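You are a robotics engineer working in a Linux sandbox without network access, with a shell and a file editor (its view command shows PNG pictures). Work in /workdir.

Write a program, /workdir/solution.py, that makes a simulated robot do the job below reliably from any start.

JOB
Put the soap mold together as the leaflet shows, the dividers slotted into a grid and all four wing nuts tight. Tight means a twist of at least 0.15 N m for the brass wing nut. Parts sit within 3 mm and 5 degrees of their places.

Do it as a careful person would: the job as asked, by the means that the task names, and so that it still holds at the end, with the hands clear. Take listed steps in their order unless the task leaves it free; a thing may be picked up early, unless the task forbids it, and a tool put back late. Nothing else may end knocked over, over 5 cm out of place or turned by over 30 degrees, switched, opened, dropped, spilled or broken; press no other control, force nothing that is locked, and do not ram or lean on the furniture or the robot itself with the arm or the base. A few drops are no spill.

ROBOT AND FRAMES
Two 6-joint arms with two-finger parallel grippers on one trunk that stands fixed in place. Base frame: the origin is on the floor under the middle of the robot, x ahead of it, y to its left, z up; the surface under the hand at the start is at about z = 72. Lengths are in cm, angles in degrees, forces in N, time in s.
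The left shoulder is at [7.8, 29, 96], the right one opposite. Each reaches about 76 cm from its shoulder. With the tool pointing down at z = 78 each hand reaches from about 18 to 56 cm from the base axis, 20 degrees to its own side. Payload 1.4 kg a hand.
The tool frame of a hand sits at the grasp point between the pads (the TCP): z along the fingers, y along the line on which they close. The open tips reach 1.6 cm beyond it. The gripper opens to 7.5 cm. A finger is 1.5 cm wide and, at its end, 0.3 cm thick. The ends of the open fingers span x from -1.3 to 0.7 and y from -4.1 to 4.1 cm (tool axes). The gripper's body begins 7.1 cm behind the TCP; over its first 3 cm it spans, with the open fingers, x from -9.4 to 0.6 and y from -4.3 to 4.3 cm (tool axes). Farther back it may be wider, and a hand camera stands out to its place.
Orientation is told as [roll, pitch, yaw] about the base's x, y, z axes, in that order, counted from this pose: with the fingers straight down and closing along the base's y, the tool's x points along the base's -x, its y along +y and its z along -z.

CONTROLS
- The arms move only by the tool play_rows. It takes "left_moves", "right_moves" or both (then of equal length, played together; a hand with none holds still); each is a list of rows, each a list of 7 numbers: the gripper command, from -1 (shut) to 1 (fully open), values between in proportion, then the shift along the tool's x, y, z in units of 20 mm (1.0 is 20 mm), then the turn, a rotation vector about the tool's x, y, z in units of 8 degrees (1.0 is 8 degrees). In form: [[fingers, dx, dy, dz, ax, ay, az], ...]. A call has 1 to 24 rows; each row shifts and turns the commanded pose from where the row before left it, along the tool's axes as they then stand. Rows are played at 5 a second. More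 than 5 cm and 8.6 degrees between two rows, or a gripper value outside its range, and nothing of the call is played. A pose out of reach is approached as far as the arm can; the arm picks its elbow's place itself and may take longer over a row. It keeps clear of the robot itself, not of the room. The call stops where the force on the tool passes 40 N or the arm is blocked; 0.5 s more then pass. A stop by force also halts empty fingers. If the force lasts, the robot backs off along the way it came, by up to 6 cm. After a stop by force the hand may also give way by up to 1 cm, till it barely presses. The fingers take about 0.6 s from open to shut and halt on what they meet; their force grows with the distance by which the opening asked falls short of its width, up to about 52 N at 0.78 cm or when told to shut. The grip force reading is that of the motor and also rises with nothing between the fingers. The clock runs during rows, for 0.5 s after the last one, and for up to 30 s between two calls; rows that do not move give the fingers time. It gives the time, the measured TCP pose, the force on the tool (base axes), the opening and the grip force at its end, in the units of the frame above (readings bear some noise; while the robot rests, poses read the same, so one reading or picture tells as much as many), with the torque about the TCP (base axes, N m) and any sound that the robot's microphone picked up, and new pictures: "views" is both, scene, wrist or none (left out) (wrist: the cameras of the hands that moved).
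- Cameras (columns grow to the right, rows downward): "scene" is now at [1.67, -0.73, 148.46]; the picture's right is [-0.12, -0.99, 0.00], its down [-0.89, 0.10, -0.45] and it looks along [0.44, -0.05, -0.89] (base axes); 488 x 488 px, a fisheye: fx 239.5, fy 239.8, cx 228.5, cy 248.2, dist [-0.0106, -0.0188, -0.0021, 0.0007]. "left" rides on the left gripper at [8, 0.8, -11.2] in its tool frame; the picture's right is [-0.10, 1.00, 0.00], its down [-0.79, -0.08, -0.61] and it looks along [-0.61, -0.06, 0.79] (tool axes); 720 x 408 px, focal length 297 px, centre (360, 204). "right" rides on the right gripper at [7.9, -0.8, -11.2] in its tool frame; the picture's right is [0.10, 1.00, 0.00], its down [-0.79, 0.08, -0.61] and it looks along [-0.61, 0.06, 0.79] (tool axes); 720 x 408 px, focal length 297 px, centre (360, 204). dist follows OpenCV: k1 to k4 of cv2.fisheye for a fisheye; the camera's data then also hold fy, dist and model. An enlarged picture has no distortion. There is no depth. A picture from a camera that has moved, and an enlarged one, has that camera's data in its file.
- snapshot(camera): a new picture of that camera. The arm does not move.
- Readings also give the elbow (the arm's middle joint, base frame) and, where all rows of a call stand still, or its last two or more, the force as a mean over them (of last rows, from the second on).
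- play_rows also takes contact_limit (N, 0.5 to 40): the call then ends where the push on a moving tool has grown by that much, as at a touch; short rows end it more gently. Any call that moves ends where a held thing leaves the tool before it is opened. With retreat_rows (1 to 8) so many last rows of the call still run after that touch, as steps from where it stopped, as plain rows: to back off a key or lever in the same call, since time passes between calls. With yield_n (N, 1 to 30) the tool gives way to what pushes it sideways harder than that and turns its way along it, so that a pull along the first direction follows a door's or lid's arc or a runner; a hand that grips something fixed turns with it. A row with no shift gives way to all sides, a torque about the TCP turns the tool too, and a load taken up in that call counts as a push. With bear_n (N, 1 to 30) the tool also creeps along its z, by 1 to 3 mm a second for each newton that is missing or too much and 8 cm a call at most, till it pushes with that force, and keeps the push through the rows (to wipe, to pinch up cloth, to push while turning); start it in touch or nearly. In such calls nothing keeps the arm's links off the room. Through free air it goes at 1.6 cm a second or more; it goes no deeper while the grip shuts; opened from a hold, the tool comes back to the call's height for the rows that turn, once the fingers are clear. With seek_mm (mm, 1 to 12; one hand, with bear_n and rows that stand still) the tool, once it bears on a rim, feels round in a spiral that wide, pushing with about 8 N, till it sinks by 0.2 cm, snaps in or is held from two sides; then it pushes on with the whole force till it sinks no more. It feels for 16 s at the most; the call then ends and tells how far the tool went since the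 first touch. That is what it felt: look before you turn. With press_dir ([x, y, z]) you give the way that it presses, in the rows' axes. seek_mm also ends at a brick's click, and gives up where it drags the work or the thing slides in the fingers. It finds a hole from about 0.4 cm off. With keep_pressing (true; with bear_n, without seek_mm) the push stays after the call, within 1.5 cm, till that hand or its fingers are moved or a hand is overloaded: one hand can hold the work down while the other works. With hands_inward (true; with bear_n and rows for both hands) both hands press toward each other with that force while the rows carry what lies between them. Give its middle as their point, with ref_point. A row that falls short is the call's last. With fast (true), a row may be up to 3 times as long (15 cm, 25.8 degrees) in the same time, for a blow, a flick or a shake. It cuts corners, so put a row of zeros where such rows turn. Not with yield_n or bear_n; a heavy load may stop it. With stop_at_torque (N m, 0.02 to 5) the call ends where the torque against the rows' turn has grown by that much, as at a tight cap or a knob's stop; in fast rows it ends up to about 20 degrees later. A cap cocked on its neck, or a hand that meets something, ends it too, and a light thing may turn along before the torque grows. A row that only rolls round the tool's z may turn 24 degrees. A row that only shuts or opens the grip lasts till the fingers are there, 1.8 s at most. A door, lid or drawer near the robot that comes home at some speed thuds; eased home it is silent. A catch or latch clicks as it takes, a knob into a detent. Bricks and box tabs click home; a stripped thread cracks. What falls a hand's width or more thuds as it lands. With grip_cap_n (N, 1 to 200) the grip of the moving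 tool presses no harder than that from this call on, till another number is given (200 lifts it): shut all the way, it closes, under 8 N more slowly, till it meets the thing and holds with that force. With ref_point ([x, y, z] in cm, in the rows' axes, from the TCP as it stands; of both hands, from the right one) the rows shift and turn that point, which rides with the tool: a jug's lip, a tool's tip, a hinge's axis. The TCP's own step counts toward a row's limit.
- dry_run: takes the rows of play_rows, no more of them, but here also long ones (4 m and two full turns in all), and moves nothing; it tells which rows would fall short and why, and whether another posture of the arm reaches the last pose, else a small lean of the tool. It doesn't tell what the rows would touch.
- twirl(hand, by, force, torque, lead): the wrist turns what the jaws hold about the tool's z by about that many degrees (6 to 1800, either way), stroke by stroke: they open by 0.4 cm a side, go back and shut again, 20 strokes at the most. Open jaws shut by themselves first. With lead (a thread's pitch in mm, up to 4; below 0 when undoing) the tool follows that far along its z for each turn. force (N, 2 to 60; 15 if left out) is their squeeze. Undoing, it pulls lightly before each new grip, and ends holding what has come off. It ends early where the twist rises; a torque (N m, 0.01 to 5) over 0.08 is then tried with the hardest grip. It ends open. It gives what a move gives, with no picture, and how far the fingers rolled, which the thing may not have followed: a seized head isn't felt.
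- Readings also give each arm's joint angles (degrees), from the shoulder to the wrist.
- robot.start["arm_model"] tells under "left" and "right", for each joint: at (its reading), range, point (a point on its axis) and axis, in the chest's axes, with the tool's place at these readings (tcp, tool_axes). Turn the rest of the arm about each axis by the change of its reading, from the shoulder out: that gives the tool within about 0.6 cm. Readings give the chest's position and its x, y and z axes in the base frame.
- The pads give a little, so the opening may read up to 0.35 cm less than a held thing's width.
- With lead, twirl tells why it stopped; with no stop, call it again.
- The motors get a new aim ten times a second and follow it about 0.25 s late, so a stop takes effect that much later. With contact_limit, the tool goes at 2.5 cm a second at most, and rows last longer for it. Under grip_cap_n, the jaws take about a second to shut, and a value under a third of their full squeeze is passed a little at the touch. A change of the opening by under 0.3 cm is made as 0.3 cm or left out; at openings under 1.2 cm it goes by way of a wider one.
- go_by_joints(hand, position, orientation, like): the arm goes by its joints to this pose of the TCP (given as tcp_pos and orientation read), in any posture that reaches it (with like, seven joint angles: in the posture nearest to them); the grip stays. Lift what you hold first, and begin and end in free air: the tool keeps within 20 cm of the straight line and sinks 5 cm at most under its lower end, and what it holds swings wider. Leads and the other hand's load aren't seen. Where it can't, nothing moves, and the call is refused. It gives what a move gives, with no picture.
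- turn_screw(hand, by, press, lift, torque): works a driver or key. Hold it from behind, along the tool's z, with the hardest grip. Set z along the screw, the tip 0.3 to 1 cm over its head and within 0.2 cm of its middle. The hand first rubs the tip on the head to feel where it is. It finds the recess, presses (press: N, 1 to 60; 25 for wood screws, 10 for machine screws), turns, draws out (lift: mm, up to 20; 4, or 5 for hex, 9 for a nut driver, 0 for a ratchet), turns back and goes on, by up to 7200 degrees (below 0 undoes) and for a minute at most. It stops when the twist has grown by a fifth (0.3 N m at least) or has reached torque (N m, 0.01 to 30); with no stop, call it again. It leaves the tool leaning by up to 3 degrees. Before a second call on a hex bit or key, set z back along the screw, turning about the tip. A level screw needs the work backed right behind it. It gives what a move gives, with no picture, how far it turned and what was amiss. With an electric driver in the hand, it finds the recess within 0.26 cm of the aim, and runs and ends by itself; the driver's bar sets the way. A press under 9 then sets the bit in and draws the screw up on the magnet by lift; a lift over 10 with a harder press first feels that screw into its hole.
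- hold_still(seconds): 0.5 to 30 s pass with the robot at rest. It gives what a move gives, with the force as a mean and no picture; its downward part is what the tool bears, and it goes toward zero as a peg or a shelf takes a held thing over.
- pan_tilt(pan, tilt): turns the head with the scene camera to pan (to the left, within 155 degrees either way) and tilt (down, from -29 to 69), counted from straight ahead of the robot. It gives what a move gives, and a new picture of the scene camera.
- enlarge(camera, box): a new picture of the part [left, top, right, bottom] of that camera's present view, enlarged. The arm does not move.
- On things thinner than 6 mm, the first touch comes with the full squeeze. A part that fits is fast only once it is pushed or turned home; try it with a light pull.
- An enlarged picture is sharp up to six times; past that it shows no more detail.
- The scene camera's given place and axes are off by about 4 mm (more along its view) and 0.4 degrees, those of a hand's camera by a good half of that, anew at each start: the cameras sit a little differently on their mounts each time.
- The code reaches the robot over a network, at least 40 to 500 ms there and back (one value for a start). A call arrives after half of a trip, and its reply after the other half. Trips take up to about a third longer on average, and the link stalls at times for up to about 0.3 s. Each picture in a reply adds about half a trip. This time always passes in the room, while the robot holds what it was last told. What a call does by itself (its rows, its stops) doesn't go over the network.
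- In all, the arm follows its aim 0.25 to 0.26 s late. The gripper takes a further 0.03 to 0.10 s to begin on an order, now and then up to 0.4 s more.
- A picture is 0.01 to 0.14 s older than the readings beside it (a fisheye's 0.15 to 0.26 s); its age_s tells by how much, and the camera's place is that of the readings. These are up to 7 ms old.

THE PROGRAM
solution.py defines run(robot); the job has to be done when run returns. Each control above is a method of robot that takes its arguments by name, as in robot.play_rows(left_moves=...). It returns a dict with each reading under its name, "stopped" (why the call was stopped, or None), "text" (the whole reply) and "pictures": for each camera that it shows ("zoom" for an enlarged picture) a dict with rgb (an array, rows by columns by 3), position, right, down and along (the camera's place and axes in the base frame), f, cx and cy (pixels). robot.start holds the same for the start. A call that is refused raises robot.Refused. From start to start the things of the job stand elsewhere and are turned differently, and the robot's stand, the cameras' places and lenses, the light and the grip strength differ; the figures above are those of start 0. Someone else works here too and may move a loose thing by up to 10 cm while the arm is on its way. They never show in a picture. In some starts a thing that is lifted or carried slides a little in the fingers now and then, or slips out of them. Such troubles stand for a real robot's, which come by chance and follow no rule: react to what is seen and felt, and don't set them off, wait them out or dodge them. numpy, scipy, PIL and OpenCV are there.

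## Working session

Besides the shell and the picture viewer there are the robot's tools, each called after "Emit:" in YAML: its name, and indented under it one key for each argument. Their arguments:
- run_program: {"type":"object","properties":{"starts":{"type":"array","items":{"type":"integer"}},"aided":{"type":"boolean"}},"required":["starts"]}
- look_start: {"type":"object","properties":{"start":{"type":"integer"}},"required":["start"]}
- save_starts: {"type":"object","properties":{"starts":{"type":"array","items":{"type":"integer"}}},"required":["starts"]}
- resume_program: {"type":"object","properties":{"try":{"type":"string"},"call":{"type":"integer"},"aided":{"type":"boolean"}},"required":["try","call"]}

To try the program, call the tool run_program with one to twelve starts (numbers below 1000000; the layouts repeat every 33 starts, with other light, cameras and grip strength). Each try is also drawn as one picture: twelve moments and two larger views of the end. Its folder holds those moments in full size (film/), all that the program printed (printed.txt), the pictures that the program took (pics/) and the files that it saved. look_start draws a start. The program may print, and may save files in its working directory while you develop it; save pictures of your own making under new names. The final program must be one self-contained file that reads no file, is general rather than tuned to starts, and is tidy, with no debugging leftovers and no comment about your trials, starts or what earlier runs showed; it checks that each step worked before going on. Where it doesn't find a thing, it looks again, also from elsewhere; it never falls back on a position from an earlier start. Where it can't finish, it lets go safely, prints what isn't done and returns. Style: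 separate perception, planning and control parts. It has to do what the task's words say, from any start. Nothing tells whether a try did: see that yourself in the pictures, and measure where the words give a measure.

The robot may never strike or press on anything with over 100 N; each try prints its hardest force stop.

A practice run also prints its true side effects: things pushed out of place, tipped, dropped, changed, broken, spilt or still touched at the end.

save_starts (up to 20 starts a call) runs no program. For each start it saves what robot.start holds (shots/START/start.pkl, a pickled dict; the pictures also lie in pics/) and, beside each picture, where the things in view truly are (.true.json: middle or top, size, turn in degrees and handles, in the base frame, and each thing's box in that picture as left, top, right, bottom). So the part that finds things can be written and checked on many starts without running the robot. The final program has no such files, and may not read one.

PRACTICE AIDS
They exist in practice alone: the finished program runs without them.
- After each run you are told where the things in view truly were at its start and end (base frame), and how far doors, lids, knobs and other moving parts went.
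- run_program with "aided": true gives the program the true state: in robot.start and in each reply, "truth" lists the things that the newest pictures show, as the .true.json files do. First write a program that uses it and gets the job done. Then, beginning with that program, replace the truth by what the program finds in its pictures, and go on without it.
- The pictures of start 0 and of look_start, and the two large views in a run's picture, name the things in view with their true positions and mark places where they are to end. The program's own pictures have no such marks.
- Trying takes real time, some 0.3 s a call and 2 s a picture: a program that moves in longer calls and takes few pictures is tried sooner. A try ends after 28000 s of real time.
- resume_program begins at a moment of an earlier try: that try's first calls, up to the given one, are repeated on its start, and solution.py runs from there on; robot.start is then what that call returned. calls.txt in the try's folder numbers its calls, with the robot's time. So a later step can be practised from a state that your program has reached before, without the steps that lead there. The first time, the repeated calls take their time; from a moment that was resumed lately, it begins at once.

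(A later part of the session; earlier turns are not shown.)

```bash
cd /workdir; cat dev/src/c_vision.py
```

```text
# ======================================================================================
# Perception: fitting the models' edges to pictures
# ======================================================================================

# A material's look on an upward face: log brightness, log(red / green), log(blue / green).
# The last number is the share of its colour that it keeps in deep shade.
LOOKS = np.array([
    [3.95, -0.28, 0.20, 0.0],   # TABLE
    [4.85, 0.30, -0.48, 0.6],   # PINE
    [4.35, 0.40, -0.50, 0.5],   # OAK
    [3.95, 0.28, -0.38, 0.2],   # RACK
    [3.70, 0.25, -0.12, 0.2],   # DARK
    [5.05, 0.05, -0.05, 0.0],   # SHEET
    [5.15, 0.08, -0.10, 0.0],   # WHITE
    [4.55, -0.36, -0.24, 0.4],  # GREEN
    [4.20, 0.38, -0.58, 0.3],   # BRASS
    [4.20, 0.10, -0.08, 0.0],   # STEEL
    [3.30, 0.30, -0.30, 0.0],   # HOLE
    [3.60, 0.00, 0.05, 0.0],    # FINGER
    [4.00, 0.00, 0.05, 0.0],    # ROBOT
    [4.30, 0.00, 0.00, 0.0],    # UNKNOWN
])
SIDE_SHADE = 0.35            # how much darker an upright face is
BRIGHTNESS_WEIGHT = 0.5


def colour_miss(looks, expected):
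    """How far measured colours are from all that a material can show in light and shade."""
    colour, seen = expected[..., 1:3], looks[..., 1:]
    share = (seen * colour).sum(-1) / ((colour ** 2).sum(-1) + 1e-6)
    return np.linalg.norm(seen - colour * np.clip(share, expected[..., 3], 1.6)[..., None], axis=-1)


def told_pose(picture):
    axes = np.column_stack([picture["right"], picture["down"], picture["along"]])
    return frame(picture["position"], Rotation.from_matrix(axes).as_matrix())


class View:
    """One picture with its camera. The pose's columns are the picture's right, down and along."""

    def __init__(self, picture, pose=None, blockers=()):
        self.picture, self.rgb = picture, picture["rgb"].astype(np.float32)
        self.told = told_pose(picture)
        self.pose = self.told.copy() if pose is None else pose
        self.f, self.centre = picture["f"], np.array([picture["cx"], picture["cy"]]) - 0.5
        self.size = np.array(self.rgb.shape[1::-1])
        self._blockers = [(b.shape, inverse(self.pose) @ b.pose) for b in blockers]
        logs = np.log(cv2.GaussianBlur(self.rgb, (0, 0), 0.7) + 12)
        self.looks = np.dstack([logs.mean(2), logs[..., 0] - logs[..., 1], logs[..., 2] - logs[..., 1]])

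    @property
    def eye(self):
        return self.pose[:3, 3]

    @property
    def blockers(self):
        """The robot's own parts, which keep their place in the picture."""
        return [Body("robot", self.pose @ pose, shape) for shape, pose in self._blockers]

    def project(self, points):
        """Pixels and depths of points."""
        local = (points - self.eye) @ self.pose[:3, :3]
        depth = local[..., 2]
        return self.centre + self.f * local[..., :2] / np.maximum(depth, 1e-3)[..., None], depth

    def rays(self, pixels):
        """Directions through pixels, scaled to a depth of one."""
        plane = (np.asarray(pixels, float) - self.centre) / self.f
        return np.concatenate([plane, np.ones_like(plane[..., :1])], -1) @ self.pose[:3, :3].T

    def on_level(self, pixels, z):
        rays = self.rays(pixels)
        return self.eye + rays * ((z - self.eye[2]) / rays[..., 2])[..., None]

    def inside(self, pixels, margin=0):
        return ((pixels >= margin) & (pixels <= self.size - 1 - margin)).all(-1)

    def sample(self, image, pixels):
        grid = pixels.reshape(len(pixels), -1, 2).astype(np.float32)
        values = cv2.remap(image, grid, None, cv2.INTER_LINEAR, borderMode=cv2.BORDER_REPLICATE)
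        return values.reshape(pixels.shape[:-1] + image.shape[2:])

    def covers(self, corners, pixels):
        """Which pixels lie within the picture of these corners' bounds."""
        spots, depth = self.project(corners)
        if depth.min() < 0.5:
            return np.full(len(pixels), depth.max() > 0.5)
        return ((pixels >= spots.min(0)) & (pixels <= spots.max(0))).all(1)

    def cast(self, pixels, bodies):
        """What each pixel should show: depth, number of the body (-1 for none), material, normal."""
        rays = self.rays(pixels)
        downward = rays[:, 2] < -0.05
        depth = np.where(downward, (TABLE_Z - self.eye[2]) / np.minimum(rays[:, 2], -0.05), 1e4)
        spot = self.eye + rays * depth[:, None]
        on_table = downward & (spot[:, 0] > 12) & (spot[:, 0] < 90) & (np.abs(spot[:, 1]) < 70)
        material = np.where(on_table, TABLE, UNKNOWN)
        owner, normal = np.full(len(pixels), -1), np.tile(Z, (len(pixels), 1))
        for number, body in enumerate(bodies):
            near = np.nonzero(self.covers(apply(body.pose, body.shape.corners), pixels))[0]
            if not len(near):
                continue
            eye, local = apply(inverse(body.pose), self.eye), rays[near] @ body.pose[:3, :3]
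            for solid in body.shape.solids:
                some = np.nonzero(self.covers(apply(body.pose, solid.corners), pixels[near]))[0]
                if not len(some):
                    continue
                rate = local[some] @ solid.planes[:, :3].T
                rate[np.abs(rate) < 1e-9] = 1e-9
                cross = -(solid.planes[:, :3] @ eye + solid.planes[:, 3]) / rate
                entries = np.where(rate < 0, cross, -np.inf)
                entry, leave = entries.max(1), np.where(rate > 0, cross, np.inf).min(1)
                hit = (entry < leave) & (entry > 0) & (entry < depth[near[some]] - 1e-6)
                index = near[some[hit]]
                depth[index], owner[index], material[index] = entry[hit], number, solid.material
                normal[index] = solid.planes[entries[hit].argmax(1), :3] @ body.pose[:3, :3].T
        return depth, owner, material, normal


class Freedom:
    """A way in which bodies or views may be off together: spread holds one-sigma twists as columns."""

    def __init__(self, movers, pivot, spread):
        self.movers, self.pivot, self.spread = list(movers), np.array(pivot, float), spread
        self.state = np.zeros(spread.shape[1])

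    def step(self, change):
        twist = self.spread @ change
        for mover in self.movers:
            mover.pose = twisted(mover.pose, twist, self.pivot)
        self.pivot = self.pivot + twist[:3]
        self.state = self.state + change


def spread_of(shift, degrees, axes=np.eye(3)):
    """One-sigma twists: shifts along the axes and turns about them; zeros are left out."""
    spread = np.zeros((6, 6))
    spread[:3, :3] = axes * np.broadcast_to(shift, 3)
    spread[3:, 3:] = axes * np.broadcast_to(degrees, 3) * DEG
    return spread[:, np.abs(spread).sum(0) > 0]


def sliding(bodies, shift, degrees):
    """The freedom of things that stand on the table."""
    return Freedom(bodies, np.mean([b.position for b in bodies], 0),
                   spread_of((shift, shift, 0), (0, 0, degrees)))


class Edges:
    """The model edges that one view should show, and how well each offset across them fits."""

    def __init__(self, view, targets, scenery, gap):
        self.view = view
        bodies = list(targets) + [b for b in scenery if b not in targets] + view.blockers
        found = [self._facing(body, gap) for body in targets]
        self.owner = np.concatenate([np.full(len(f[0]), i) for i, f in enumerate(found)])
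        self.points, self.pixels, self.across, self.depth = (np.concatenate(c) for c in zip(*found))
        count = len(self.owner)
        probes = np.concatenate([self.pixels + side * self.across for side in (-1.2, 1.2, -0.05, 0.05)])
        depth, owner, material, normal = (a.reshape(4, count, *a.shape[1:]) for a in view.cast(probes, bodies))
        hidden = depth[2:].min(0) < self.depth - 0.12
        same = (material[0] == material[1]) & ((normal[0] * normal[1]).sum(1) > 0.9) \
            & (np.abs(depth[0] - depth[1]) < 0.3 + 6 * self.depth / view.f)
        keep = ~hidden & ~same & (owner[:2] == self.owner).any(0) & (material[:2] != ROBOT).all(0)
        self.materials = material[:2]
        self.expected = LOOKS[material[:2]]
        self.expected[..., 0] -= SIDE_SHADE * (1 - np.clip(normal[:2, :, 2], 0, 1))
        self.materials, self.expected = self.materials[:, keep], self.expected[:, keep]
        for name in ("owner", "points", "pixels", "across", "depth"):
            setattr(self, name, getattr(self, name)[keep])

    def _facing(self, body, gap):
        """Points on a body's outline and on its creases that face the camera, about gap pixels apart."""
        shape, view = body.shape, self.view
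        sight = apply(inverse(body.pose), view.eye) - shape.points
        front1, front2 = (sight * shape.normals1).sum(1) > 0, (sight * shape.normals2).sum(1) > 0
        keep = np.nonzero((front1 != front2) | (front1 & shape.crease))[0]
        points = apply(body.pose, shape.points[keep])
        pixels, depth = view.project(points)
        along = (view.project(points + 0.01 * shape.tangents[keep] @ body.pose[:3, :3].T)[0] - pixels) / 0.01
        apart = np.linalg.norm(along, axis=1) * shape.spacing[keep]
        good = (depth > 2) & view.inside(pixels, 4) & (shape.rank[keep] < apart / gap) & (apart > 0.3)
        return points[good], pixels[good], unit(along[good])[:, ::-1] * (1, -1), depth[good]

    def rates(self, targets, freedom):
        """Pixels by which each point moves across its edge for one sigma of a freedom."""
        view = self.view
        sign = np.array([body in freedom.movers for body in targets], float)[self.owner] \
            - (view in freedom.movers)
        back = -(self.across * (self.pixels - view.centre)).sum(1) / view.f
        pull = np.column_stack([self.across, back]) @ view.pose[:3, :3].T * (view.f / self.depth)[:, None]
        return np.hstack([pull, np.cross(self.points - freedom.pivot, pull)]) @ freedom.spread * sign[:, None]

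    def _profile(self, image, offsets):
        line = self.pixels[:, None] + self.across[:, None] * offsets[..., None]
        along = self.across[:, None, ::-1] * (1.2, -1.2)
        return sum(self.view.sample(image, line + k * along) for k in (-1, 0, 1)) / 3

    def scores(self, reach):
        """For whole-pixel offsets within reach: how much the picture there looks like this edge."""
        looks = self._profile(self.view.looks, np.arange(-reach - 2.0, reach + 3)[None])
        sides = np.stack([looks[:, :-4], looks[:, 4:]])
        weights = np.array([BRIGHTNESS_WEIGHT, 1, 1])
        step = (looks[:, 3:-1] + looks[:, 4:] - looks[:, :-4] - looks[:, 1:-3]) * weights / 2
        wanted = ((self.expected[1] - self.expected[0])[:, :3] * weights)[:, None]
        size = np.linalg.norm(wanted, axis=2)
        known = self.materials != UNKNOWN
        signed = known.all(0)[:, None] & (self.materials[0] != self.materials[1])[:, None]
        self.contrast = np.maximum(np.where(signed, (step * wanted).sum(2) / np.maximum(size, 0.1),
                                            0.7 * np.linalg.norm(step, axis=2)), 0)
        strength = self.contrast ** 2 / (self.contrast ** 2 + (0.2 * np.clip(size, 0.25, 0.8)) ** 2)
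        slack = 0.15 + 0.1 * size + 0.15 * np.isin(self.materials, (STEEL, WHITE, HOLE))[..., None]
        miss = (colour_miss(sides, self.expected[:, :, None]) / slack) ** 2
        return strength * np.exp(-0.5 * (miss * known[..., None]).sum(0))

    def sharpen(self, offsets):
        """Moves whole-pixel offsets onto the steepest change of colour."""
        steps = np.arange(-3, 3.01, 0.5)
        colours = self._profile(self.view.rgb, offsets[:, None] + steps)
        way = unit(colours[:, 9:11].mean(1) - colours[:, 2:4].mean(1))
        slope = np.maximum(np.einsum("nsc,nc->ns", colours[:, 2:] - colours[:, :-2], way), 0)
        slope = np.maximum(slope - 0.3 * slope[:, 3:8].max(1, keepdims=True), 0) + 1e-6
        centre = np.zeros(len(offsets))
        for _ in range(3):
            weight = slope * np.exp(-0.5 * ((steps[1:-1] - centre[:, None]) / 1.3) ** 2)
            centre = (weight * steps[1:-1]).sum(1) / weight.sum(1)
        return offsets + centre


class Match:
    """The outcome of a fit: how well each body's edges are borne out, and what doubt is left."""

    def __init__(self, targets, owner, agreement, freedoms, covariance):
        self.targets, self.owner, self.agreement = targets, owner, agreement
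        self.freedoms, self.covariance = freedoms, covariance

    def _of(self, bodies):
        return self.agreement[np.isin(self.owner, [self.targets.index(b) for b in bodies or self.targets])]

    def quality(self, *bodies):
        values = self._of(bodies)
        return float(values.sum() / (len(values) + 3))

    def support(self, *bodies):
        return float(self._of(bodies).sum())

    def doubt(self, mover, point, against=None):
        """The standard deviation of a mover's point along x, y and z, against another mover's."""
        rates = np.hstack([
            (f.spread[:3] + np.cross(f.spread[3:].T, point - f.pivot).T)
            * ((mover in f.movers) - (against in f.movers)) for f in self.freedoms])
        return np.sqrt(np.diag(rates @ self.covariance @ rates.T))


def search_freedoms(scores, rates, state, reach, random):
    """The step that puts most edge points on likely edges, by a narrowing random search."""
    if len(scores) > 500:
        some = random.choice(len(scores), 500, replace=False)
        scores, rates = scores[some], rates[some]
    rows = np.arange(len(scores)) * scores.shape[1]
    mean, root = -state, np.eye(len(state))
    for _ in range(9):
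        blur = max(0.3 * np.median(np.linalg.norm(rates @ root, axis=1)), 0.8)
        field = ndimage.gaussian_filter1d(ndimage.maximum_filter1d(scores, 2 * int(blur / 2) + 1, axis=1),
                                          blur * 0.7, axis=1, mode="constant")
        field[:, [0, -1]] = field.mean(1, keepdims=True)
        steps = mean + random.standard_normal((700, len(state))) @ root.T
        offsets = np.clip(np.rint(steps @ rates.T + reach), 0, 2 * reach).astype(np.intp)
        worth = field.ravel()[offsets + rows].mean(1) - 0.002 * ((steps + state) ** 2).sum(1)
        best = steps[np.argsort(-worth)[:35]]
        mean = best[:12].mean(0)
        root = np.linalg.cholesky(0.75 * (best - mean).T @ (best - mean) / 35 + 0.25 * root @ root.T
                                  + 1e-9 * np.eye(len(state)))
    return mean


def fit(views, targets, freedoms, scenery=(), searches=1, gap=6.0):
    """Moves bodies and views within their freedoms till the targets' edges lie on the pictures' edges."""
    random = np.random.default_rng(1)
    splits = np.cumsum([len(f.state) for f in freedoms])[:-1]
    match = Match(targets, np.zeros(0, int), np.zeros(0), freedoms, np.eye(sum(len(f.state) for f in freedoms)))
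    for stage in range(searches + 2):
        seen = [e for e in (Edges(view, targets, scenery, gap) for view in views) if len(e.owner)]
        if not seen:
            break
        state = np.concatenate([f.state for f in freedoms])
        rates = np.vstack([np.hstack([e.rates(targets, f) for f in freedoms]) for e in seen])
        reach = 5
        if stage < searches:
            reach = int(np.clip(2.5 * np.percentile(np.linalg.norm(rates, axis=1), 80) + 3, 6, 70))
        scores = np.vstack([e.scores(reach) for e in seen])
        step = search_freedoms(scores, rates, state, reach, random) if stage < searches else 0 * state
        contrast = np.vstack([e.contrast for e in seen])
        peaks = scores * (contrast >= ndimage.maximum_filter1d(contrast, 3, axis=1))
        bounds = np.cumsum([len(e.owner) for e in seen])[:-1]
        for width in (2.5, 1.5, 1.0) if stage <= searches else (1.2, 0.8):
            apart = np.arange(-reach, reach + 1) - (rates @ step)[:, None]
            pick = (peaks / (1 + (apart / width) ** 2)).argmax(1)
            worth = peaks[np.arange(len(pick)), pick]
            offsets = np.concatenate([e.sharpen(o) for e, o in zip(seen, np.split(pick - reach, bounds))])
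            for _ in range(4):
                agreement = worth / (1 + ((offsets - rates @ step) / width) ** 2) ** 2
                information = rates.T @ (rates * agreement[:, None]) + np.eye(len(state))
                step = np.linalg.solve(information, rates.T @ (agreement * offsets) - state)
        for freedom, change in zip(freedoms, np.split(step, splits)):
            freedom.step(change)
        agreement = worth / (1 + ((offsets - rates @ step) / 1.3) ** 4)
        match = Match(targets, np.concatenate([e.owner for e in seen]), agreement, freedoms,
                      np.linalg.inv(information))
    return match
```

```bash
cd /workdir; cat dev/src/c_vision2.py dev/src/d_arm.py
```

```text
# ======================================================================================
# Perception: finding things on the table
# ======================================================================================

def ramp(values, start, end):
    return np.clip((values - start) / (end - start), 0, 1)


def likeness(looks, material):
    """From 0 to 1, how much pixels look like a material."""
    light, red, blue = np.moveaxis(looks, -1, 0)
    warm, leafy = red - blue, -(red + blue) / 2
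    if material == TABLE:
        return ramp(warm, -0.05, -0.2) * ramp(leafy, 0.2, 0.12)
    if material == GREEN:
        return ramp(leafy, 0.1, 0.2) * ramp(red, -0.02, -0.15)
    if material == DARK:
        return ramp(red, 0.0, 0.15) * ramp(light, 4.3, 4.0) * ramp(blue, -0.45, -0.3)
    if material in (WHITE, SHEET):
        return ramp(np.abs(warm - 0.1), 0.45, 0.3) * ramp(light, 4.1, 4.6) * ramp(leafy, 0.2, 0.1)
    if material == PINE:
        return ramp(warm, 0.3, 0.5) * ramp(light, 3.6, 4.2)
    return ramp(warm, 0.2, 0.5)


def rest_pose(kind, rotation):
    """The pose of a thing turned so, on the table over the origin."""
    corners = np.vstack([solid.corners for solid in SHAPES[kind].solids]) @ rotation.T
    return frame((0, 0, TABLE_Z - corners[:, 2].min()), rotation)


def footprint(body):
    """The convex outline of a body seen from straight above."""
    return cv2.convexHull(apply(body.pose, body.shape.corners)[:, :2].astype(np.float32))[:, 0]


def overlap(a, b):
    """The area that two bodies' footprints share."""
    return cv2.intersectConvexConvex(footprint(a), footprint(b))[0]


class TableMap:
    """Views from one place, laid onto the table's plane."""

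    CELL = 0.2
    ORIGIN, SIZE = np.array([8.0, -80.0]), np.array([480, 780])

    def __init__(self, views):
        self.views, self.eye = views, views[0].eye
        spots = self.ORIGIN + self.CELL * np.moveaxis(np.indices(self.SIZE), 0, -1)
        spots = np.dstack([spots, np.full(self.SIZE, TABLE_Z)])
        self.looks, best = np.zeros((*self.SIZE, 3), np.float32), np.zeros(self.SIZE)
        for view in views:
            pixels, depth = view.project(spots)
            inset = np.minimum(pixels, view.size - 1 - pixels).min(2) * (depth > 1)
            better = inset > best
            self.looks[better], best[better] = view.sample(view.looks, pixels)[better], inset[better]
        self.unknown = best <= 0
        blue = cv2.morphologyEx((likeness(self.looks, TABLE) > 0.7).astype(np.uint8), cv2.MORPH_OPEN,
                                np.ones((9, 9), np.uint8))
        count, labels, stats, _ = cv2.connectedComponentsWithStats(blue)
        large = np.isin(labels, 1 + np.nonzero(stats[1:, 4] > 0.1 * stats[1:, 4].max(initial=0))[0])
        self.table = np.zeros(self.SIZE, np.uint8)
        if large.any():
            cv2.fillConvexPoly(self.table, cv2.convexHull(np.argwhere(large)[:, ::-1]), 1)

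    def cells(self, points):
        """Where points appear in the map, as rows and columns."""
        drop = np.maximum(self.eye[2] - points[..., 2:], 1.0)
        spots = self.eye[:2] + (points[..., :2] - self.eye[:2]) * (self.eye[2] - TABLE_Z) / drop
        return (spots - self.ORIGIN) / self.CELL

    def covered(self, bodies):
        mask = np.zeros(self.SIZE, np.uint8)
        for body in bodies:
            for solid in body.shape.solids:
                cells = np.rint(self.cells(apply(body.pose, solid.corners))).astype(np.int32)
                cv2.fillConvexPoly(mask, cv2.convexHull(cells[:, ::-1].copy()), 1)
        return cv2.dilate(mask, np.ones((3, 3), np.uint8)) > 0

    def _probes(self, pieces, centre):
        """Cells just inside and just outside the outlines of convex pieces, counted from a centre."""
        inside, outside = [], []
        for corners in pieces:
            outline = cv2.convexHull((self.cells(corners) - self.cells(centre)).astype(np.float32))[:, 0]
            for a, b in zip(outline, np.roll(outline, 1, 0)):
                count = int(min(length(b - a) / 6 + 0.7, 14 / len(pieces) + 2))
                spots = a + (b - a) * ((np.arange(count) + 0.5) / max(count, 1))[:, None]
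                normal = unit(b - a)[::-1] * (1, -1)
                normal *= np.sign(normal @ (a - outline.mean(0)))
                inside.append(spots - 1.5 * normal)
                outside.append(spots + 2.5 * normal)
        return (np.rint(np.vstack(spots)).astype(int) for spots in (inside, outside))

    def candidates(self, pieces, material, known, yaws, count, spacing=0.4):
        """The likeliest shifts and turns, as poses, of convex pieces of one material."""
        field = likeness(self.looks, material)
        hidden = self.covered(known) | self.unknown
        middle = np.vstack(pieces).mean(0)
        spots = self.ORIGIN + spacing * np.argwhere(np.ones((self.SIZE * self.CELL / spacing).astype(int)))
        spots = spots[self.table[tuple(((spots - self.ORIGIN) / self.CELL + 0.5).astype(int).T)] > 0]
        cells = np.rint(self.cells(np.column_stack([spots, np.full(len(spots), middle[2])]))).astype(int)
        cells = np.clip(cells, 0, self.SIZE - 1)
        near = cv2.dilate(field * ~hidden, np.ones((4 * len(pieces) ** 2 - 3,) * 2, np.uint8))
        keep = near[tuple(cells.T)] > 0.6
        spots, cells = spots[keep], cells[keep]
        field[hidden] = 0.3
        found = []
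        blocks = np.floor(spots / (0.15 * (self.eye[2] - TABLE_Z)))
        for block in np.unique(blocks, axis=0):
            some = (blocks == block).all(1)
            centre = np.r_[spots[some].mean(0), middle[2]]
            for yaw in yaws:
                pose = flat(*centre, yaw) @ frame(-middle)
                inside, outside = (
                    field[tuple(np.moveaxis(np.clip(cells[some, None] + probes, 0, self.SIZE - 1), 2, 0))].mean(1)
                    for probes in self._probes([apply(pose, piece) for piece in pieces], centre))
                worth = inside - 0.8 * outside
                found += [(worth[i], *spots[some][i], yaw) for i in np.argsort(-worth)[:2]]
        picked = []
        for worth, x, y, yaw in sorted(found, reverse=True):
            if worth > 0.2 and len(picked) < count and all(np.hypot(x - a, y - b) > 2.5 for a, b, _ in picked):
                picked.append((x, y, yaw))
        return [flat(x, y, middle[2], yaw) @ frame(-middle) for x, y, yaw in picked]

    def blobs(self, material, known, least, most):
        """The middles of unexplained patches of a material, with areas between least and most."""
        mask = (likeness(self.looks, material) > 0.5) & ~self.covered(known) & ~self.unknown
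        mask = cv2.morphologyEx(mask.astype(np.uint8), cv2.MORPH_CLOSE, np.ones((3, 3), np.uint8))
        mask = cv2.morphologyEx(mask, cv2.MORPH_OPEN, np.ones((2, 2), np.uint8))
        _, _, stats, middles = cv2.connectedComponentsWithStats(mask)
        return [self.ORIGIN + self.CELL * middle[::-1] for stat, middle in zip(stats[1:], middles[1:])
                if least < stat[4] * self.CELL ** 2 < most and self.table[tuple(middle[::-1].astype(int))]]


def best_fit(views, groups, scenery, shift, degrees, gap=4.0):
    """Fits alternative groups of bodies on the table; gives them with their qualities, best first."""
    rated = [(fit(views, group, [sliding(group, shift, degrees)], scenery, gap=gap).quality(), group)
             for group in groups]
    return sorted(rated, key=lambda pair: -pair[0])


def find_standing(table, kind, material, known, count, rest=np.eye(3)):
    """Up to count things of a kind that rest on the table, turned as given or about the upright."""
    home = rest_pose(kind, rest)
    pieces = [apply(home, SHAPES[kind].corners)]
    poses = table.candidates(pieces, material, known, np.arange(0, 180, 4) * DEG, count + 3)
    groups = [[Body(kind, pose @ home)] for pose in poses]
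    found = []
    for quality, (body,) in best_fit(table.views, groups, known, 0.4, 2.5):
        if quality > LEAST_QUALITY and len(found) < count and all(overlap(body, b) < 1 for b in known + found):
            found.append(body)
    return found


def turned_round(body):
    return Body(body.kind, twisted(body.pose, np.r_[0, 0, 0, Z * np.pi], body.position))


def find_base(table):
    sheet = SHAPES["base"].solids[1].corners + Z * TABLE_Z
    poses = table.candidates([sheet], SHEET, [], np.arange(-90, 90, 4) * DEG, 3, spacing=0.6)
    rated = best_fit(table.views, [[Body("base", pose @ frame(Z * TABLE_Z))] for pose in poses], [], 0.5, 2.5)
    return rated[0][1] if rated and rated[0][0] > LEAST_QUALITY else []


def find_leaflet(table, known):
    foot = np.array([(x, y, TABLE_Z + z) for x, z in ((0, 0), (2.5, 4.7)) for y in both(21.0)])
    poses = table.candidates([foot], SHEET, known, np.arange(-45, 45, 3) * DEG, 4, spacing=0.6)
    rated = best_fit(table.views, [[Body("leaflet", pose @ frame(Z * TABLE_Z))] for pose in poses], known, 1.0, 2)
    return rated[0][1] if rated and rated[0][0] > LEAST_QUALITY else []


def find_rack(table, colour, material, count, known):
    """A full rack, followed by its dividers."""
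    homes = [frame((0, (i - (count - 1) / 2) * RACK_PITCH, TABLE_Z + RACK_FLOOR + DIVIDER_HEIGHT / 2))
             for i in range(count)]
    upper = SHAPES[colour + " divider"].corners.clip((-99, -99, -0.5), 99)
    poses = table.candidates([apply(home, upper) for home in homes], material, known,
                             np.arange(-90, 90, 4) * DEG, 3)
    groups = [[Body(colour + " rack", pose @ frame(Z * TABLE_Z))]
              + [Body(colour + " divider", pose @ home) for home in homes] for pose in poses]
    rated = best_fit(table.views, groups, known, 0.4, 2.5)
    return rated[0][1] if rated and rated[0][0] > LEAST_QUALITY else []


NUT_LYING = turn(X * np.pi / 2)


def nut_guesses(spot, rests=(NUT_LYING,)):
    """Nuts in all turns, with their middles over a spot."""
    guesses = []
    for rest in rests:
        for yaw in np.arange(0, 360 if abs(rest[2, 2]) < 0.5 else 180, 45) * DEG:
            pose = rest_pose("nut", turn(Z * yaw) @ rest)
            guesses.append([Body("nut", shifted(pose, np.r_[spot - (pose[:3, :3] @ Z * 0.85)[:2], 0]))])
    return guesses


def find_nuts(table, known, count):
    rated = []
    for spot in table.blobs(BRASS, known, 0.8, 9):
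        spot = spot + (table.eye[:2] - spot) * 0.75 / (table.eye[2] - TABLE_Z)
        rated.append(best_fit(table.views, nut_guesses(spot), known, 0.25, 15, gap=2.0)[0])
    found = []
    for quality, (nut,) in sorted(rated, key=lambda pair: -pair[0]):
        if quality > LEAST_QUALITY and len(found) < count and all(overlap(nut, b) < 2 for b in known + found):
            found.append(nut)
    return found


def face_grooves(views, wall, scenery):
    """Turns a wall round if its grooves show on the other side."""
    others = [b for b in scenery if b is not wall]
    wall.pose = best_fit(views, [[wall], [turned_round(wall)]], others, 0.05, 0.3, gap=2.0)[0][1][0].pose


LEAST_QUALITY = 0.25
ROUGH_KINDS = ("leaflet", "white rack", "green rack")     # their models are too rough to measure by


def rigid_groups(things):
    """Each rack with the dividers in it, and every other thing alone."""
    racks = [body for body in things if body.kind.endswith("rack")]
    groups = [[rack] + [b for b in things if b.kind.endswith("divider") and overlap(rack, b) > 2]
              for rack in racks]
    return groups + [[body] for body in things if not any(body in group for group in groups)]


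def survey(views):
    """All things of the kit that views from one place show on the table."""
    table = TableMap(views)
    things = find_base(table)
    things += find_leaflet(table, things)
    things += find_rack(table, "green", GREEN, 4, things)
    things += find_rack(table, "white", WHITE, 2, things)
    for kind, material in (("long wall", PINE), ("short wall", PINE), ("bar", DARK)):
        things += find_standing(table, kind, material, things, 2)
    things += find_nuts(table, things, 4)
    for wall in things:
        if wall.kind.endswith("wall"):
            face_grooves(views, wall, things)
    return things


# ======================================================================================
# The arm's kinematics
# ======================================================================================

HANDS = {"left": 1, "right": -1}
SHOULDER = np.array([6.0, 30.0, 96.0])
SHOULDER_LINK, UPPER_ARM, FOREARM = X * 2.0, Z * 26.4, np.array([24.5, 0, 6.0])
WRIST_LINK, HAND_LINK = Z * -7.4, np.array([-4.4, 0, -16.63])
JOINT_AXES = (Z, Y, Y, Y, X, Z)
JOINT_LOW = np.array([-140, -88, -88, -178, -88, -118]) * DEG
JOINT_HIGH = np.array([140, 118, 85, -2, 88, 118]) * DEG


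def joints_from_reading(degrees, side):
    """Joint angles as used here: the same senses for both arms, all zero with the tool down."""
    a = np.array(degrees, float)
    return np.array([-side * a[0], a[1], a[3] - 90, a[4] - 90, side * (a[5] - 90), side * a[6]]) * DEG


def joints_as_reading(joints, side):
    q = joints / DEG
    return [-side * q[0], q[1], 0.0, q[2] + 90, q[3] + 90, side * q[4] + 90, side * q[5]]


class Chain:
    """An arm at some joint angles: each joint's place and axis, and the tool's pose."""

    def __init__(self, joints, side):
        place, rotation = SHOULDER * (1, side, 1), np.eye(3)
        self.places, self.axes = np.zeros((6, 3)), np.zeros((6, 3))
        links = (SHOULDER_LINK, UPPER_ARM, FOREARM, WRIST_LINK, 0 * Z, HAND_LINK)
        for i, (angle, axis, link) in enumerate(zip(joints, JOINT_AXES, links)):
            self.places[i], self.axes[i] = place, rotation @ axis
            rotation = rotation @ turn(axis * angle)
            place = place + rotation @ link
        self.tool = frame(place, rotation @ TOOL_DOWN)

    def rates(self, point=None):
        """The twist at a point (the TCP if none is given) for each joint's turn, as columns."""
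        point = self.tool[:3, 3] if point is None else point
        return np.hstack([np.cross(self.axes, point - self.places), self.axes]).T


def solve_joints(tools, side):
    """The elbow-up joint angles for one tool pose or many; NaN where the arm is too short."""
    rotation = tools[..., :3, :3] @ TOOL_DOWN
    wrist = tools[..., :3, 3] - rotation @ HAND_LINK - SHOULDER * (1, side, 1)
    heading = np.arctan2(wrist[..., 1], wrist[..., 0])
    c, s = np.cos(heading)[..., None], np.sin(heading)[..., None]
    ahead = c * rotation[..., 0, :] + s * rotation[..., 1, :]
    aside = c * rotation[..., 1, :] - s * rotation[..., 0, :]
    pitch = np.arctan2(ahead[..., 2], rotation[..., 2, 2])
    out = np.hypot(wrist[..., 0], wrist[..., 1]) - WRIST_LINK[2] * np.sin(pitch) - SHOULDER_LINK[0]
    up = wrist[..., 2] - WRIST_LINK[2] * np.cos(pitch)
    upper, fore, span = UPPER_ARM[2], length(FOREARM), np.hypot(out, up)
    with np.errstate(invalid="ignore"):
        shoulder = np.arctan2(out, up) - np.arccos((upper ** 2 + span ** 2 - fore ** 2) / (2 * upper * span))
        elbow = np.arccos((span ** 2 - upper ** 2 - fore ** 2) / (2 * upper * fore)) \
            - np.arctan2(FOREARM[0], FOREARM[2])
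    return np.stack([heading, shoulder, elbow, pitch - shoulder - elbow,
                     -np.arcsin(np.clip(aside[..., 2], -1, 1)), np.arctan2(aside[..., 0], aside[..., 1])], -1)


def joint_margin(joints):
    """How far the joints are from their nearest limit; negative if out of reach."""
    margins = np.minimum(joints - JOINT_LOW, JOINT_HIGH - joints)
    margins[..., 2] = np.minimum(margins[..., 2], joints[..., 2] + 62 * DEG)
    return np.nan_to_num(margins, nan=-1.0).min(-1)


def read_joints(reply, hand):
    """The joint angles that agree best with all of a reply's rounded readings."""
    side = HANDS[hand]
    coarse = joints_from_reading(reply[hand + "_joint angles"], side)
    chain = Chain(coarse, side)
    tool = frame(reply[hand + "_tcp_pos"], tool_rotation(reply[hand + "_orientation"]))
    weights = np.r_[[1 / 0.012] * 3, [1 / (0.1 * DEG)] * 3]
    rates = np.vstack([chain.rates() * weights[:, None], np.eye(6) / (0.1 * DEG),
                       chain.rates(chain.places[2])[:3] * (np.arange(6) < 2) / 0.012])
    misses = np.r_[twist_between(chain.tool, tool) * weights, np.zeros(6),
                   (reply[hand + "_elbow"] - chain.places[2]) / 0.012]
    return coarse + np.linalg.lstsq(rates, misses, rcond=None)[0]


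class ArmModel:
    """Where the tool truly is at given joint angles.

    The errors are the joints' offsets, a twist of the shoulder and a twist of the hand.
    """

    SPREAD = np.r_[np.array([1, 1.2, 1.5, 3, 3, 4]) * DEG, [1.5] * 3, [0.8 * DEG] * 3, [0.4] * 3, [0.4 * DEG] * 3]
    NOISE = np.r_[[0.08] * 3, [0.2 * DEG] * 3]

    def __init__(self, side, errors=np.zeros(18)):
        self.side, self.offsets = side, errors[:6]
        self.shoulder = twisted(np.eye(4), errors[6:12], SHOULDER * (1, side, 1))
        self.hand = twisted(np.eye(4), errors[12:], np.zeros(3))

    def tool(self, joints):
        return self.shoulder @ Chain(joints + self.offsets, self.side).tool @ self.hand

    def joints_for(self, tools):
        return solve_joints(inverse(self.shoulder) @ tools @ inverse(self.hand), self.side) - self.offsets

    @classmethod
    def learnt(cls, side, sightings):
        """The model that fits pairs of joint angles and true tool poses."""
        def misses(sigmas):
            model = cls(side, sigmas * cls.SPREAD)
            raw = np.concatenate([twist_between(model.tool(q), tool) / cls.NOISE for q, tool in sightings])
            return np.r_[3 * np.sign(raw) * np.sqrt(2 * np.hypot(1, raw / 3) - 2), sigmas]
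        return cls(side, least_squares(misses, np.zeros(18), diff_step=1e-4).x * cls.SPREAD)
```

```bash
cd /workdir; sed -n 1,290p dev/src/e_plan.py
```

```text
# ======================================================================================
# Planning: room for the gripper, grasps, ways through the air and the order of moves
# ======================================================================================

FULL_OPENING = 7.5
GRIP_POINT = np.array([-0.25, 0.0, 0.6])                    # the middle of a pad, in tool axes
PAD = np.array([(0.7, 0, 1.55), (-0.52, 0, 1.55), (-2.52, 0, -1.14), (0.7, 0, -1.14)])
BODY_FRONT, BODY_SIDE = 12.5, 40.0                          # the robot's own body reaches to this x and y

Handling = collections.namedtuple("Handling", "thickness depth places lever levels")

# How each part is held: its thickness, how deep the fingertips go, the places along it, the distance from its
# middle up to which it is steady enough to be fitted, and the heights over its seat at which it meets the mold.
HANDLING = {
    "long wall": Handling(2.2, 2.6, (0, 2, 4, 6.5, 9), 4.5, (7.7,)),
    "short wall": Handling(1.4, 2.6, (0, 1.5, 3, 4.5, 6.2), 3.5, (5.0,)),
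    "white divider": Handling(0.4, 2.0, (0, 4.2, 8.5), 5.0, (5.0,)),
    "green divider": Handling(0.4, 2.0, (0, 0.5, 4.7), 5.5, (4.9, 2.2)),
    "bar": Handling(2.0, 1.05, (0, 2, 4, 6.5, 8.5), 4.5, (2.7,)),
    "nut": Handling(3.4, 0.0, (0,), 1.0, (1.5,)),
}
NUT_GRIP_HEIGHT = 1.3          # where the pads meet a nut's wing tips
NUT_TOPPLE = 10 * DEG          # a nut that is set down leaning this much falls onto its foot


def seats_of(kind):
    """For each seat of a kind of part, the poses in the base's axes that fill it."""
    floor = PLATE[2]
    either = lambda x, y, z, yaw: [flat(x, y, z, yaw), flat(x, y, z, yaw + np.pi)]
    if kind == "long wall":
        return [[flat(s * (STUD_X - HOLE_SIDE), 0, floor + WALL_HEIGHT / 2, -s * np.pi / 2)] for s in both(1)]
    if kind == "short wall":
        return [[flat(0, s * STUD_Y, floor + WALL_HEIGHT / 2, (1 - s) * np.pi / 2)] for s in both(1)]
    if kind == "white divider":
        return [either(x, 0, floor + DIVIDER_HEIGHT / 2, np.pi / 2) for x in WHITE_PLACES]
    if kind == "green divider":
        return [either(0, y, floor + DIVIDER_HEIGHT / 2, 0) for y in GREEN_PLACES]
    if kind == "bar":
        return [either(0, y, floor + WALL_HEIGHT + BAR_HEIGHT / 2, 0) for y in both(STUD_Y)]
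    return [[flat(x, y, floor + WALL_HEIGHT + BAR_HEIGHT, yaw * DEG) for yaw in range(0, 360, 10)]
            for x, y in itertools.product(both(STUD_X), both(STUD_Y))]


# ---- room ----

def hand_points():
    """Points on gripper, camera and wrist: place, side of the finger, room wanted from things and from the table."""
    rows = []
    heights, backs, thicks = np.array(FINGER_SECTIONS)[::-1].T
    for z, side in itertools.product(np.linspace(1.55, -6.3, 10), both(1)):
        back, thick, up = np.interp(z, heights, backs), np.interp(z, heights, thicks), 1.55 - z
        rows += [(x, side * y, z, side, 0.15 + 0.06 * up, 0.07 * up - 0.1)
                 for x in np.linspace(back, 0.7, int((0.7 - back) / 1.2) + 2) for y in (0, thick)]
    rows += [(x, y, -7.1, 0, 0.7, 0.6) for x in np.linspace(-9.4, 0.7, 8) for y in np.linspace(-4.3, 4.3, 6)]
    rows += [(x, y, -10.1, 0, 0.9, 0.6) for x in np.linspace(-9.4, 0.7, 5) for y in both(4.3)]
    rows += [(x, y, z, 0, 0.7, 0.5) for x in (6.3, 8, 9.6) for y in (-2.2, 0, 2.2) for z in (-13.5, -11.7, -9.9)]
    rows += [(x, 0, -11.5, 0, 1.5, 0.6) for x in (2, 4)]
    rows += [(-4.4 + 3.3 * np.cos(a), 3.3 * np.sin(a), z, 0, 1.7, 0.6)
             for a in np.arange(6) * np.pi / 3 for z in (-13, -17, -21, -25)]
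    rows = np.array(rows)
    return rows[:, :3], rows[:, 3], rows[:, 4], rows[:, 5]


def box_points(shape, spacing):
    """Points spread over the faces of a shape's bounds."""
    ticks = [np.linspace(a, b, int((b - a) / spacing) + 2) for a, b in zip(shape.low, shape.high)]
    points = np.array(list(itertools.product(*ticks)))
    return points[(np.isclose(points, shape.low) | np.isclose(points, shape.high)).any(1)]


def carried(poses, points):
    """Points in the axes of many poses."""
    return points @ np.swapaxes(poses[..., :3, :3], -1, -2) + poses[..., None, :3, 3]


def moved(poses, shift):
    poses = np.array(poses, float)
    poses[..., :3, 3] += shift
    return poses


class Terrain:
    """The heights of the things on the table, grown sideways by several margins."""

    CELL = 0.25
    ORIGIN, SIZE = np.array([5.0, -80.0]), np.array([400, 640])
    MARGINS = np.array([0.0, 0.25, 0.5, 1.0, 1.75, 3.0], np.float32)
    HAND, SIDES, WANTED, OVER_TABLE = hand_points()

    def __init__(self, bodies):
        heights = np.zeros(self.SIZE, np.float32)
        for body in bodies:
            for solid in body.shape.solids:
                self._raise(heights, body.pose, solid)
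        disks = [cv2.getStructuringElement(cv2.MORPH_ELLIPSE, (2 * int(m / self.CELL) + 1,) * 2)
                 for m in self.MARGINS]
        self.grown = np.stack([cv2.dilate(heights, disk) for disk in disks], -1).reshape(-1, len(disks))

    def _raise(self, heights, pose, solid):
        corners = apply(pose, solid.corners)
        mask = np.zeros(self.SIZE, np.uint8)
        outline = np.rint((corners[:, :2] - self.ORIGIN) / self.CELL).astype(np.int32)
        cv2.fillConvexPoly(mask, cv2.convexHull(outline[:, ::-1].copy()), 1)
        low = outline.min(0).clip(0)
        cells = np.argwhere(mask[low[0]:outline[:, 0].max() + 1, low[1]:outline[:, 1].max() + 1]) + low
        planes = solid.planes @ inverse(pose)
        planes = planes[planes[:, 2] > 0.2]
        tops = -((self.ORIGIN + self.CELL * cells) @ planes[:, :2].T + planes[:, 3]) / planes[:, 2]
        tops = np.minimum(tops.min(1), corners[:, 2].max())
        heights[tuple(cells.T)] = np.maximum(heights[tuple(cells.T)], tops)

    def clearance(self, points):
        """About how far points are from the nearest thing, up to the widest margin."""
        cells = np.clip(((points[..., :2] - self.ORIGIN) / self.CELL + 0.5).astype(np.intp), 0, self.SIZE - 1)
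        above = points[..., 2:].astype(np.float32) - self.grown[cells[..., 0] * self.SIZE[1] + cells[..., 1]]
        return np.minimum(above, self.MARGINS).max(-1)

    def room(self, tools, opening):
        """The room to spare round the hand at many tool poses; negative where it would hit something."""
        local = self.HAND + np.outer(self.SIDES * opening / 2, Y)
        rooms = []
        for first in range(0, len(tools), 500):
            points = carried(tools[first:first + 500], local)
            free = (points[..., 2] > TABLE_Z + self.OVER_TABLE) \
                & ((points[..., 0] > BODY_FRONT) | (np.abs(points[..., 1]) > BODY_SIDE))
            rooms.append(np.where(free, self.clearance(points) - self.WANTED, -1.0).min(1))
        return np.concatenate(rooms) if rooms else np.zeros(0)


def shortage(have, plenty):
    """A cost that is nil where there is plenty, one where there is just enough and infinite below that."""
    return np.where(have >= 0, np.clip(1 - have / plenty, 0, 1) ** 2, np.inf)


def reach_cost(arm, tools, rises=(0,)):
    """How awkward it is for an arm to hold tool poses and to go straight up from them."""
    margin = np.min([joint_margin(arm.model.joints_for(moved(tools, Z * rise))) for rise in rises], 0)
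    return shortage(margin - 2 * DEG, 14 * DEG)


def pose_cost(arm, terrain, tools, opening, rises):
    """The reach's cost together with that of too little room."""
    cost = reach_cost(arm, tools, rises)
    possible = np.isfinite(cost)
    cost[possible] += shortage(terrain.room(tools[possible], opening), 1.0)
    return cost


# ---- grasps: tool poses in a part's axes ----

def panel_grasps(kind):
    """Grasps on the faces of a part that stands on edge."""
    handling, grasps = HANDLING[kind], []
    places = sorted({side * place for place in handling.places for side in both(1)})
    tilts = sorted({side * tilt for tilt in (0, 10, 20, 30, 38, 45, 52) for side in both(1)})
    for place, tilt, flip in itertools.product(places, np.array(tilts) * DEG, both(1)):
        axes = tool_axes((np.sin(tilt), 0, -np.cos(tilt)), flip * Y)
        height = SHAPES[kind].high[2] - handling.depth - (PAD @ axes.T)[:, 2].min()
        grasps.append(frame((place - (axes @ GRIP_POINT)[0], 0, height), axes))
    return np.array(grasps)


def nut_grasps():
    """Grasps on the wing tips of a nut that stands, or that lies with its y axis up."""
    grasps = []
    for tilt, flip in itertools.product(np.array([0, 15, -15, 30, -30]) * DEG, both(1)):
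        axes = tool_axes((0, np.sin(tilt), -np.cos(tilt)), flip * X)
        grasps.append(frame(Z * NUT_GRIP_HEIGHT - axes @ (0, 0, 0.6), axes))
    for tilt, flip in itertools.product(np.array([0, 15, 30, 36, 44, 48, -15, -30, -40, -48]) * DEG, both(1)):
        axes = tool_axes((0, -np.cos(tilt), -np.sin(tilt)), flip * X)
        pad = PAD @ axes.T
        level = pad[:, 1].min() + 0.7
        chord = [a[2] + (b[2] - a[2]) * (level - a[1]) / (b[1] - a[1])
                 for a, b in zip(pad, np.roll(pad, 1, 0)) if (a[1] - level) * (b[1] - level) < 0]
        grasps.append(frame((0, -level, NUT_GRIP_HEIGHT - np.mean(chord)), axes))
    return np.array(grasps)


GRASPS = {kind: nut_grasps() if kind == "nut" else panel_grasps(kind) for kind in HANDLING}


def grasp_cost(kind, grasps, fitting):
    """How unsteady grasps are, for carrying a part or for fitting it."""
    tilt = np.arccos(np.clip(-grasps[..., 2, 2], -1, 1))
    if kind == "nut":
        return np.where((tilt < 9 * DEG) | (not fitting), 0.0, np.inf)
    lever = np.abs(carried(grasps, GRIP_POINT[None])[..., 0, 0]) / HANDLING[kind].lever
    if fitting:
        return np.where((lever < 1.1) & (tilt < 40 * DEG), 0.6 * lever ** 2 + 0.6 * (tilt / (35 * DEG)) ** 2, np.inf)
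    return 0.15 * lever ** 2 + 0.3 * (tilt / (45 * DEG)) ** 2


def resting_tools(kind, rests, grasps):
    """The tool poses for setting a part down at each rest with each grasp."""
    tools = rests[:, None] @ grasps
    if kind == "nut":
        lean = grasps[:, 1, 2]
        topple = np.array([frame(Z * 0.13, turn(X * -np.sign(v) * NUT_TOPPLE * (abs(v) > 0.6))) for v in lean])
        standing = rests[:, 2, 2] > 0.9
        tools[standing] = rests[standing, None] @ topple @ grasps
    return tools


def jaws_round(body, tool):
    """Where a body reaches from and to across the jaws, within what the fingers sweep on their way in."""
    if body.kind == "nut":
        points = np.vstack([solid.corners for solid in body.shape.solids])
    else:
        points = box_points(body.shape, 0.35)
    x, y, z = apply(inverse(tool) @ body.pose, points).T
    swept = (z < 1.9) & (x < 1.1) & (x > np.interp(z, *np.array(FINGER_SECTIONS)[::-1].T[:2]) - 0.4)
    if body.kind == "nut":
        swept[:] = True
    if not swept.any() or z[swept].min() < -5.5:
        return -np.inf, np.inf
    return y[swept].min(), y[swept].max()


class Pick:
    """One way to take a body. A skewed pick comes in askew, so that the jaws turn the body as they shut."""

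    BACK = 3.5

    def __init__(self, arm, body, grasp, skew):
        self.arm, self.body, self.grasp, self.skew, self.opening = arm, body, grasp, skew, None

    @property
    def skewed(self):
        return length(self.skew) > 12 * DEG

    @property
    def tool(self):
        tool = self.body.pose @ self.grasp
        tool = twisted(tool, np.r_[0, 0, 0, self.skew], apply(tool, GRIP_POINT))
        if self.skew.any():
            span = np.clip(jaws_round(self.body, tool), -9, 9)
            tool = tool @ frame(Y * span.mean())
        return tool

    def before(self, tool):
        """The pose from which the hand comes in."""
        return shifted(tool, self.BACK * unit(Z * 0.5 - tool[:3, 2]))

    def cost(self, terrain):
        """The cost of too little room, with the opening that keeps it lowest."""
        tool = self.tool
        width = np.ptp(jaws_round(self.body, tool)) if self.skew.any() else HANDLING[self.body.kind].thickness
        way = np.array([blend(tool, self.before(tool), share) for share in (0, 0.3, 0.6, 1)])
        options = [(float(shortage(terrain.room(way, width + 2 * play).min(), 1.0)) + (1.0 - play), width + 2 * play)
                   for play in (1.0, 0.7, 0.45) if width + 2 * play <= FULL_OPENING]
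        cost, self.opening = min(options, default=(np.inf, None))
        if self.skewed and np.isfinite(cost):
            turning = [twisted(self.body.pose, np.r_[0, 0, 0, self.skew * share], apply(tool, GRIP_POINT))
                       for share in (0.3, 0.6, 1)]
            swept = carried(np.array(turning), box_points(self.body.shape, 0.8))
            cost += 4 * np.clip(0.5 - terrain.clearance(swept).min(), 0, 1)
        return cost + float(reach_cost(self.arm, way).max())


def skews_for(body):
    """Turns by which a pick may be askew, with their costs."""
    yaws = (0, 15, 30, 45, 60, 75, 90) if body.kind == "nut" else (0, 10, 20, 30, 40, 48)
    rolls = {"short wall": (0, 10, 20, 30, 40, 48), "long wall": (0, 10), "bar": (0, 10)}.get(body.kind, (0,))
    if body.kind.endswith("divider"):
        yaws = (0,)
    signed = lambda values: sorted({side * value for value in values for side in both(1)})
    pairs = [(yaw, roll) for yaw in signed(yaws) for roll in signed(rolls)
             if roll == 0 or np.hypot(yaw, roll) < 55]
    skews = np.array([turn_of(turn(Z * yaw * DEG) @ turn(body.pose[:3, 0] * roll * DEG)) for yaw, roll in pairs])
    return skews, np.array([3.0 * any(pair) + (pair[0] / 30) ** 2 + (pair[1] / 25) ** 2 for pair in pairs])


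class Route:
    """The cheapest moves that bring a body to one of its goals, if need be by setting it down and taking it anew."""

    SET_DOWN = 1.5
    SPARE = 1.4          # how much wider than the part the fingers are when they let go
    AREA = ((18, 60), (-52, 46))

    def __init__(self, arms, body, goals, terrain, later=None, keep_free=()):
        """The goals are poses for each arm. If the terrain will change, later is how it will be."""
        self.arms, self.body, self.kind, self.goals = arms, body, body.kind, goals
        self.terrain, self.later, self.keep_free = terrain, later or terrain, keep_free
        self.grasps = GRASPS[self.kind]
        self.opening = HANDLING[self.kind].thickness + self.SPARE
        self.finish = np.array([self._fitting(arm, self.grasps).min(0, initial=np.inf) for arm in arms])
        self.rests = None

    def _fitting(self, arm, grasps):
        """For each goal and grasp, the cost of fitting the part."""
```

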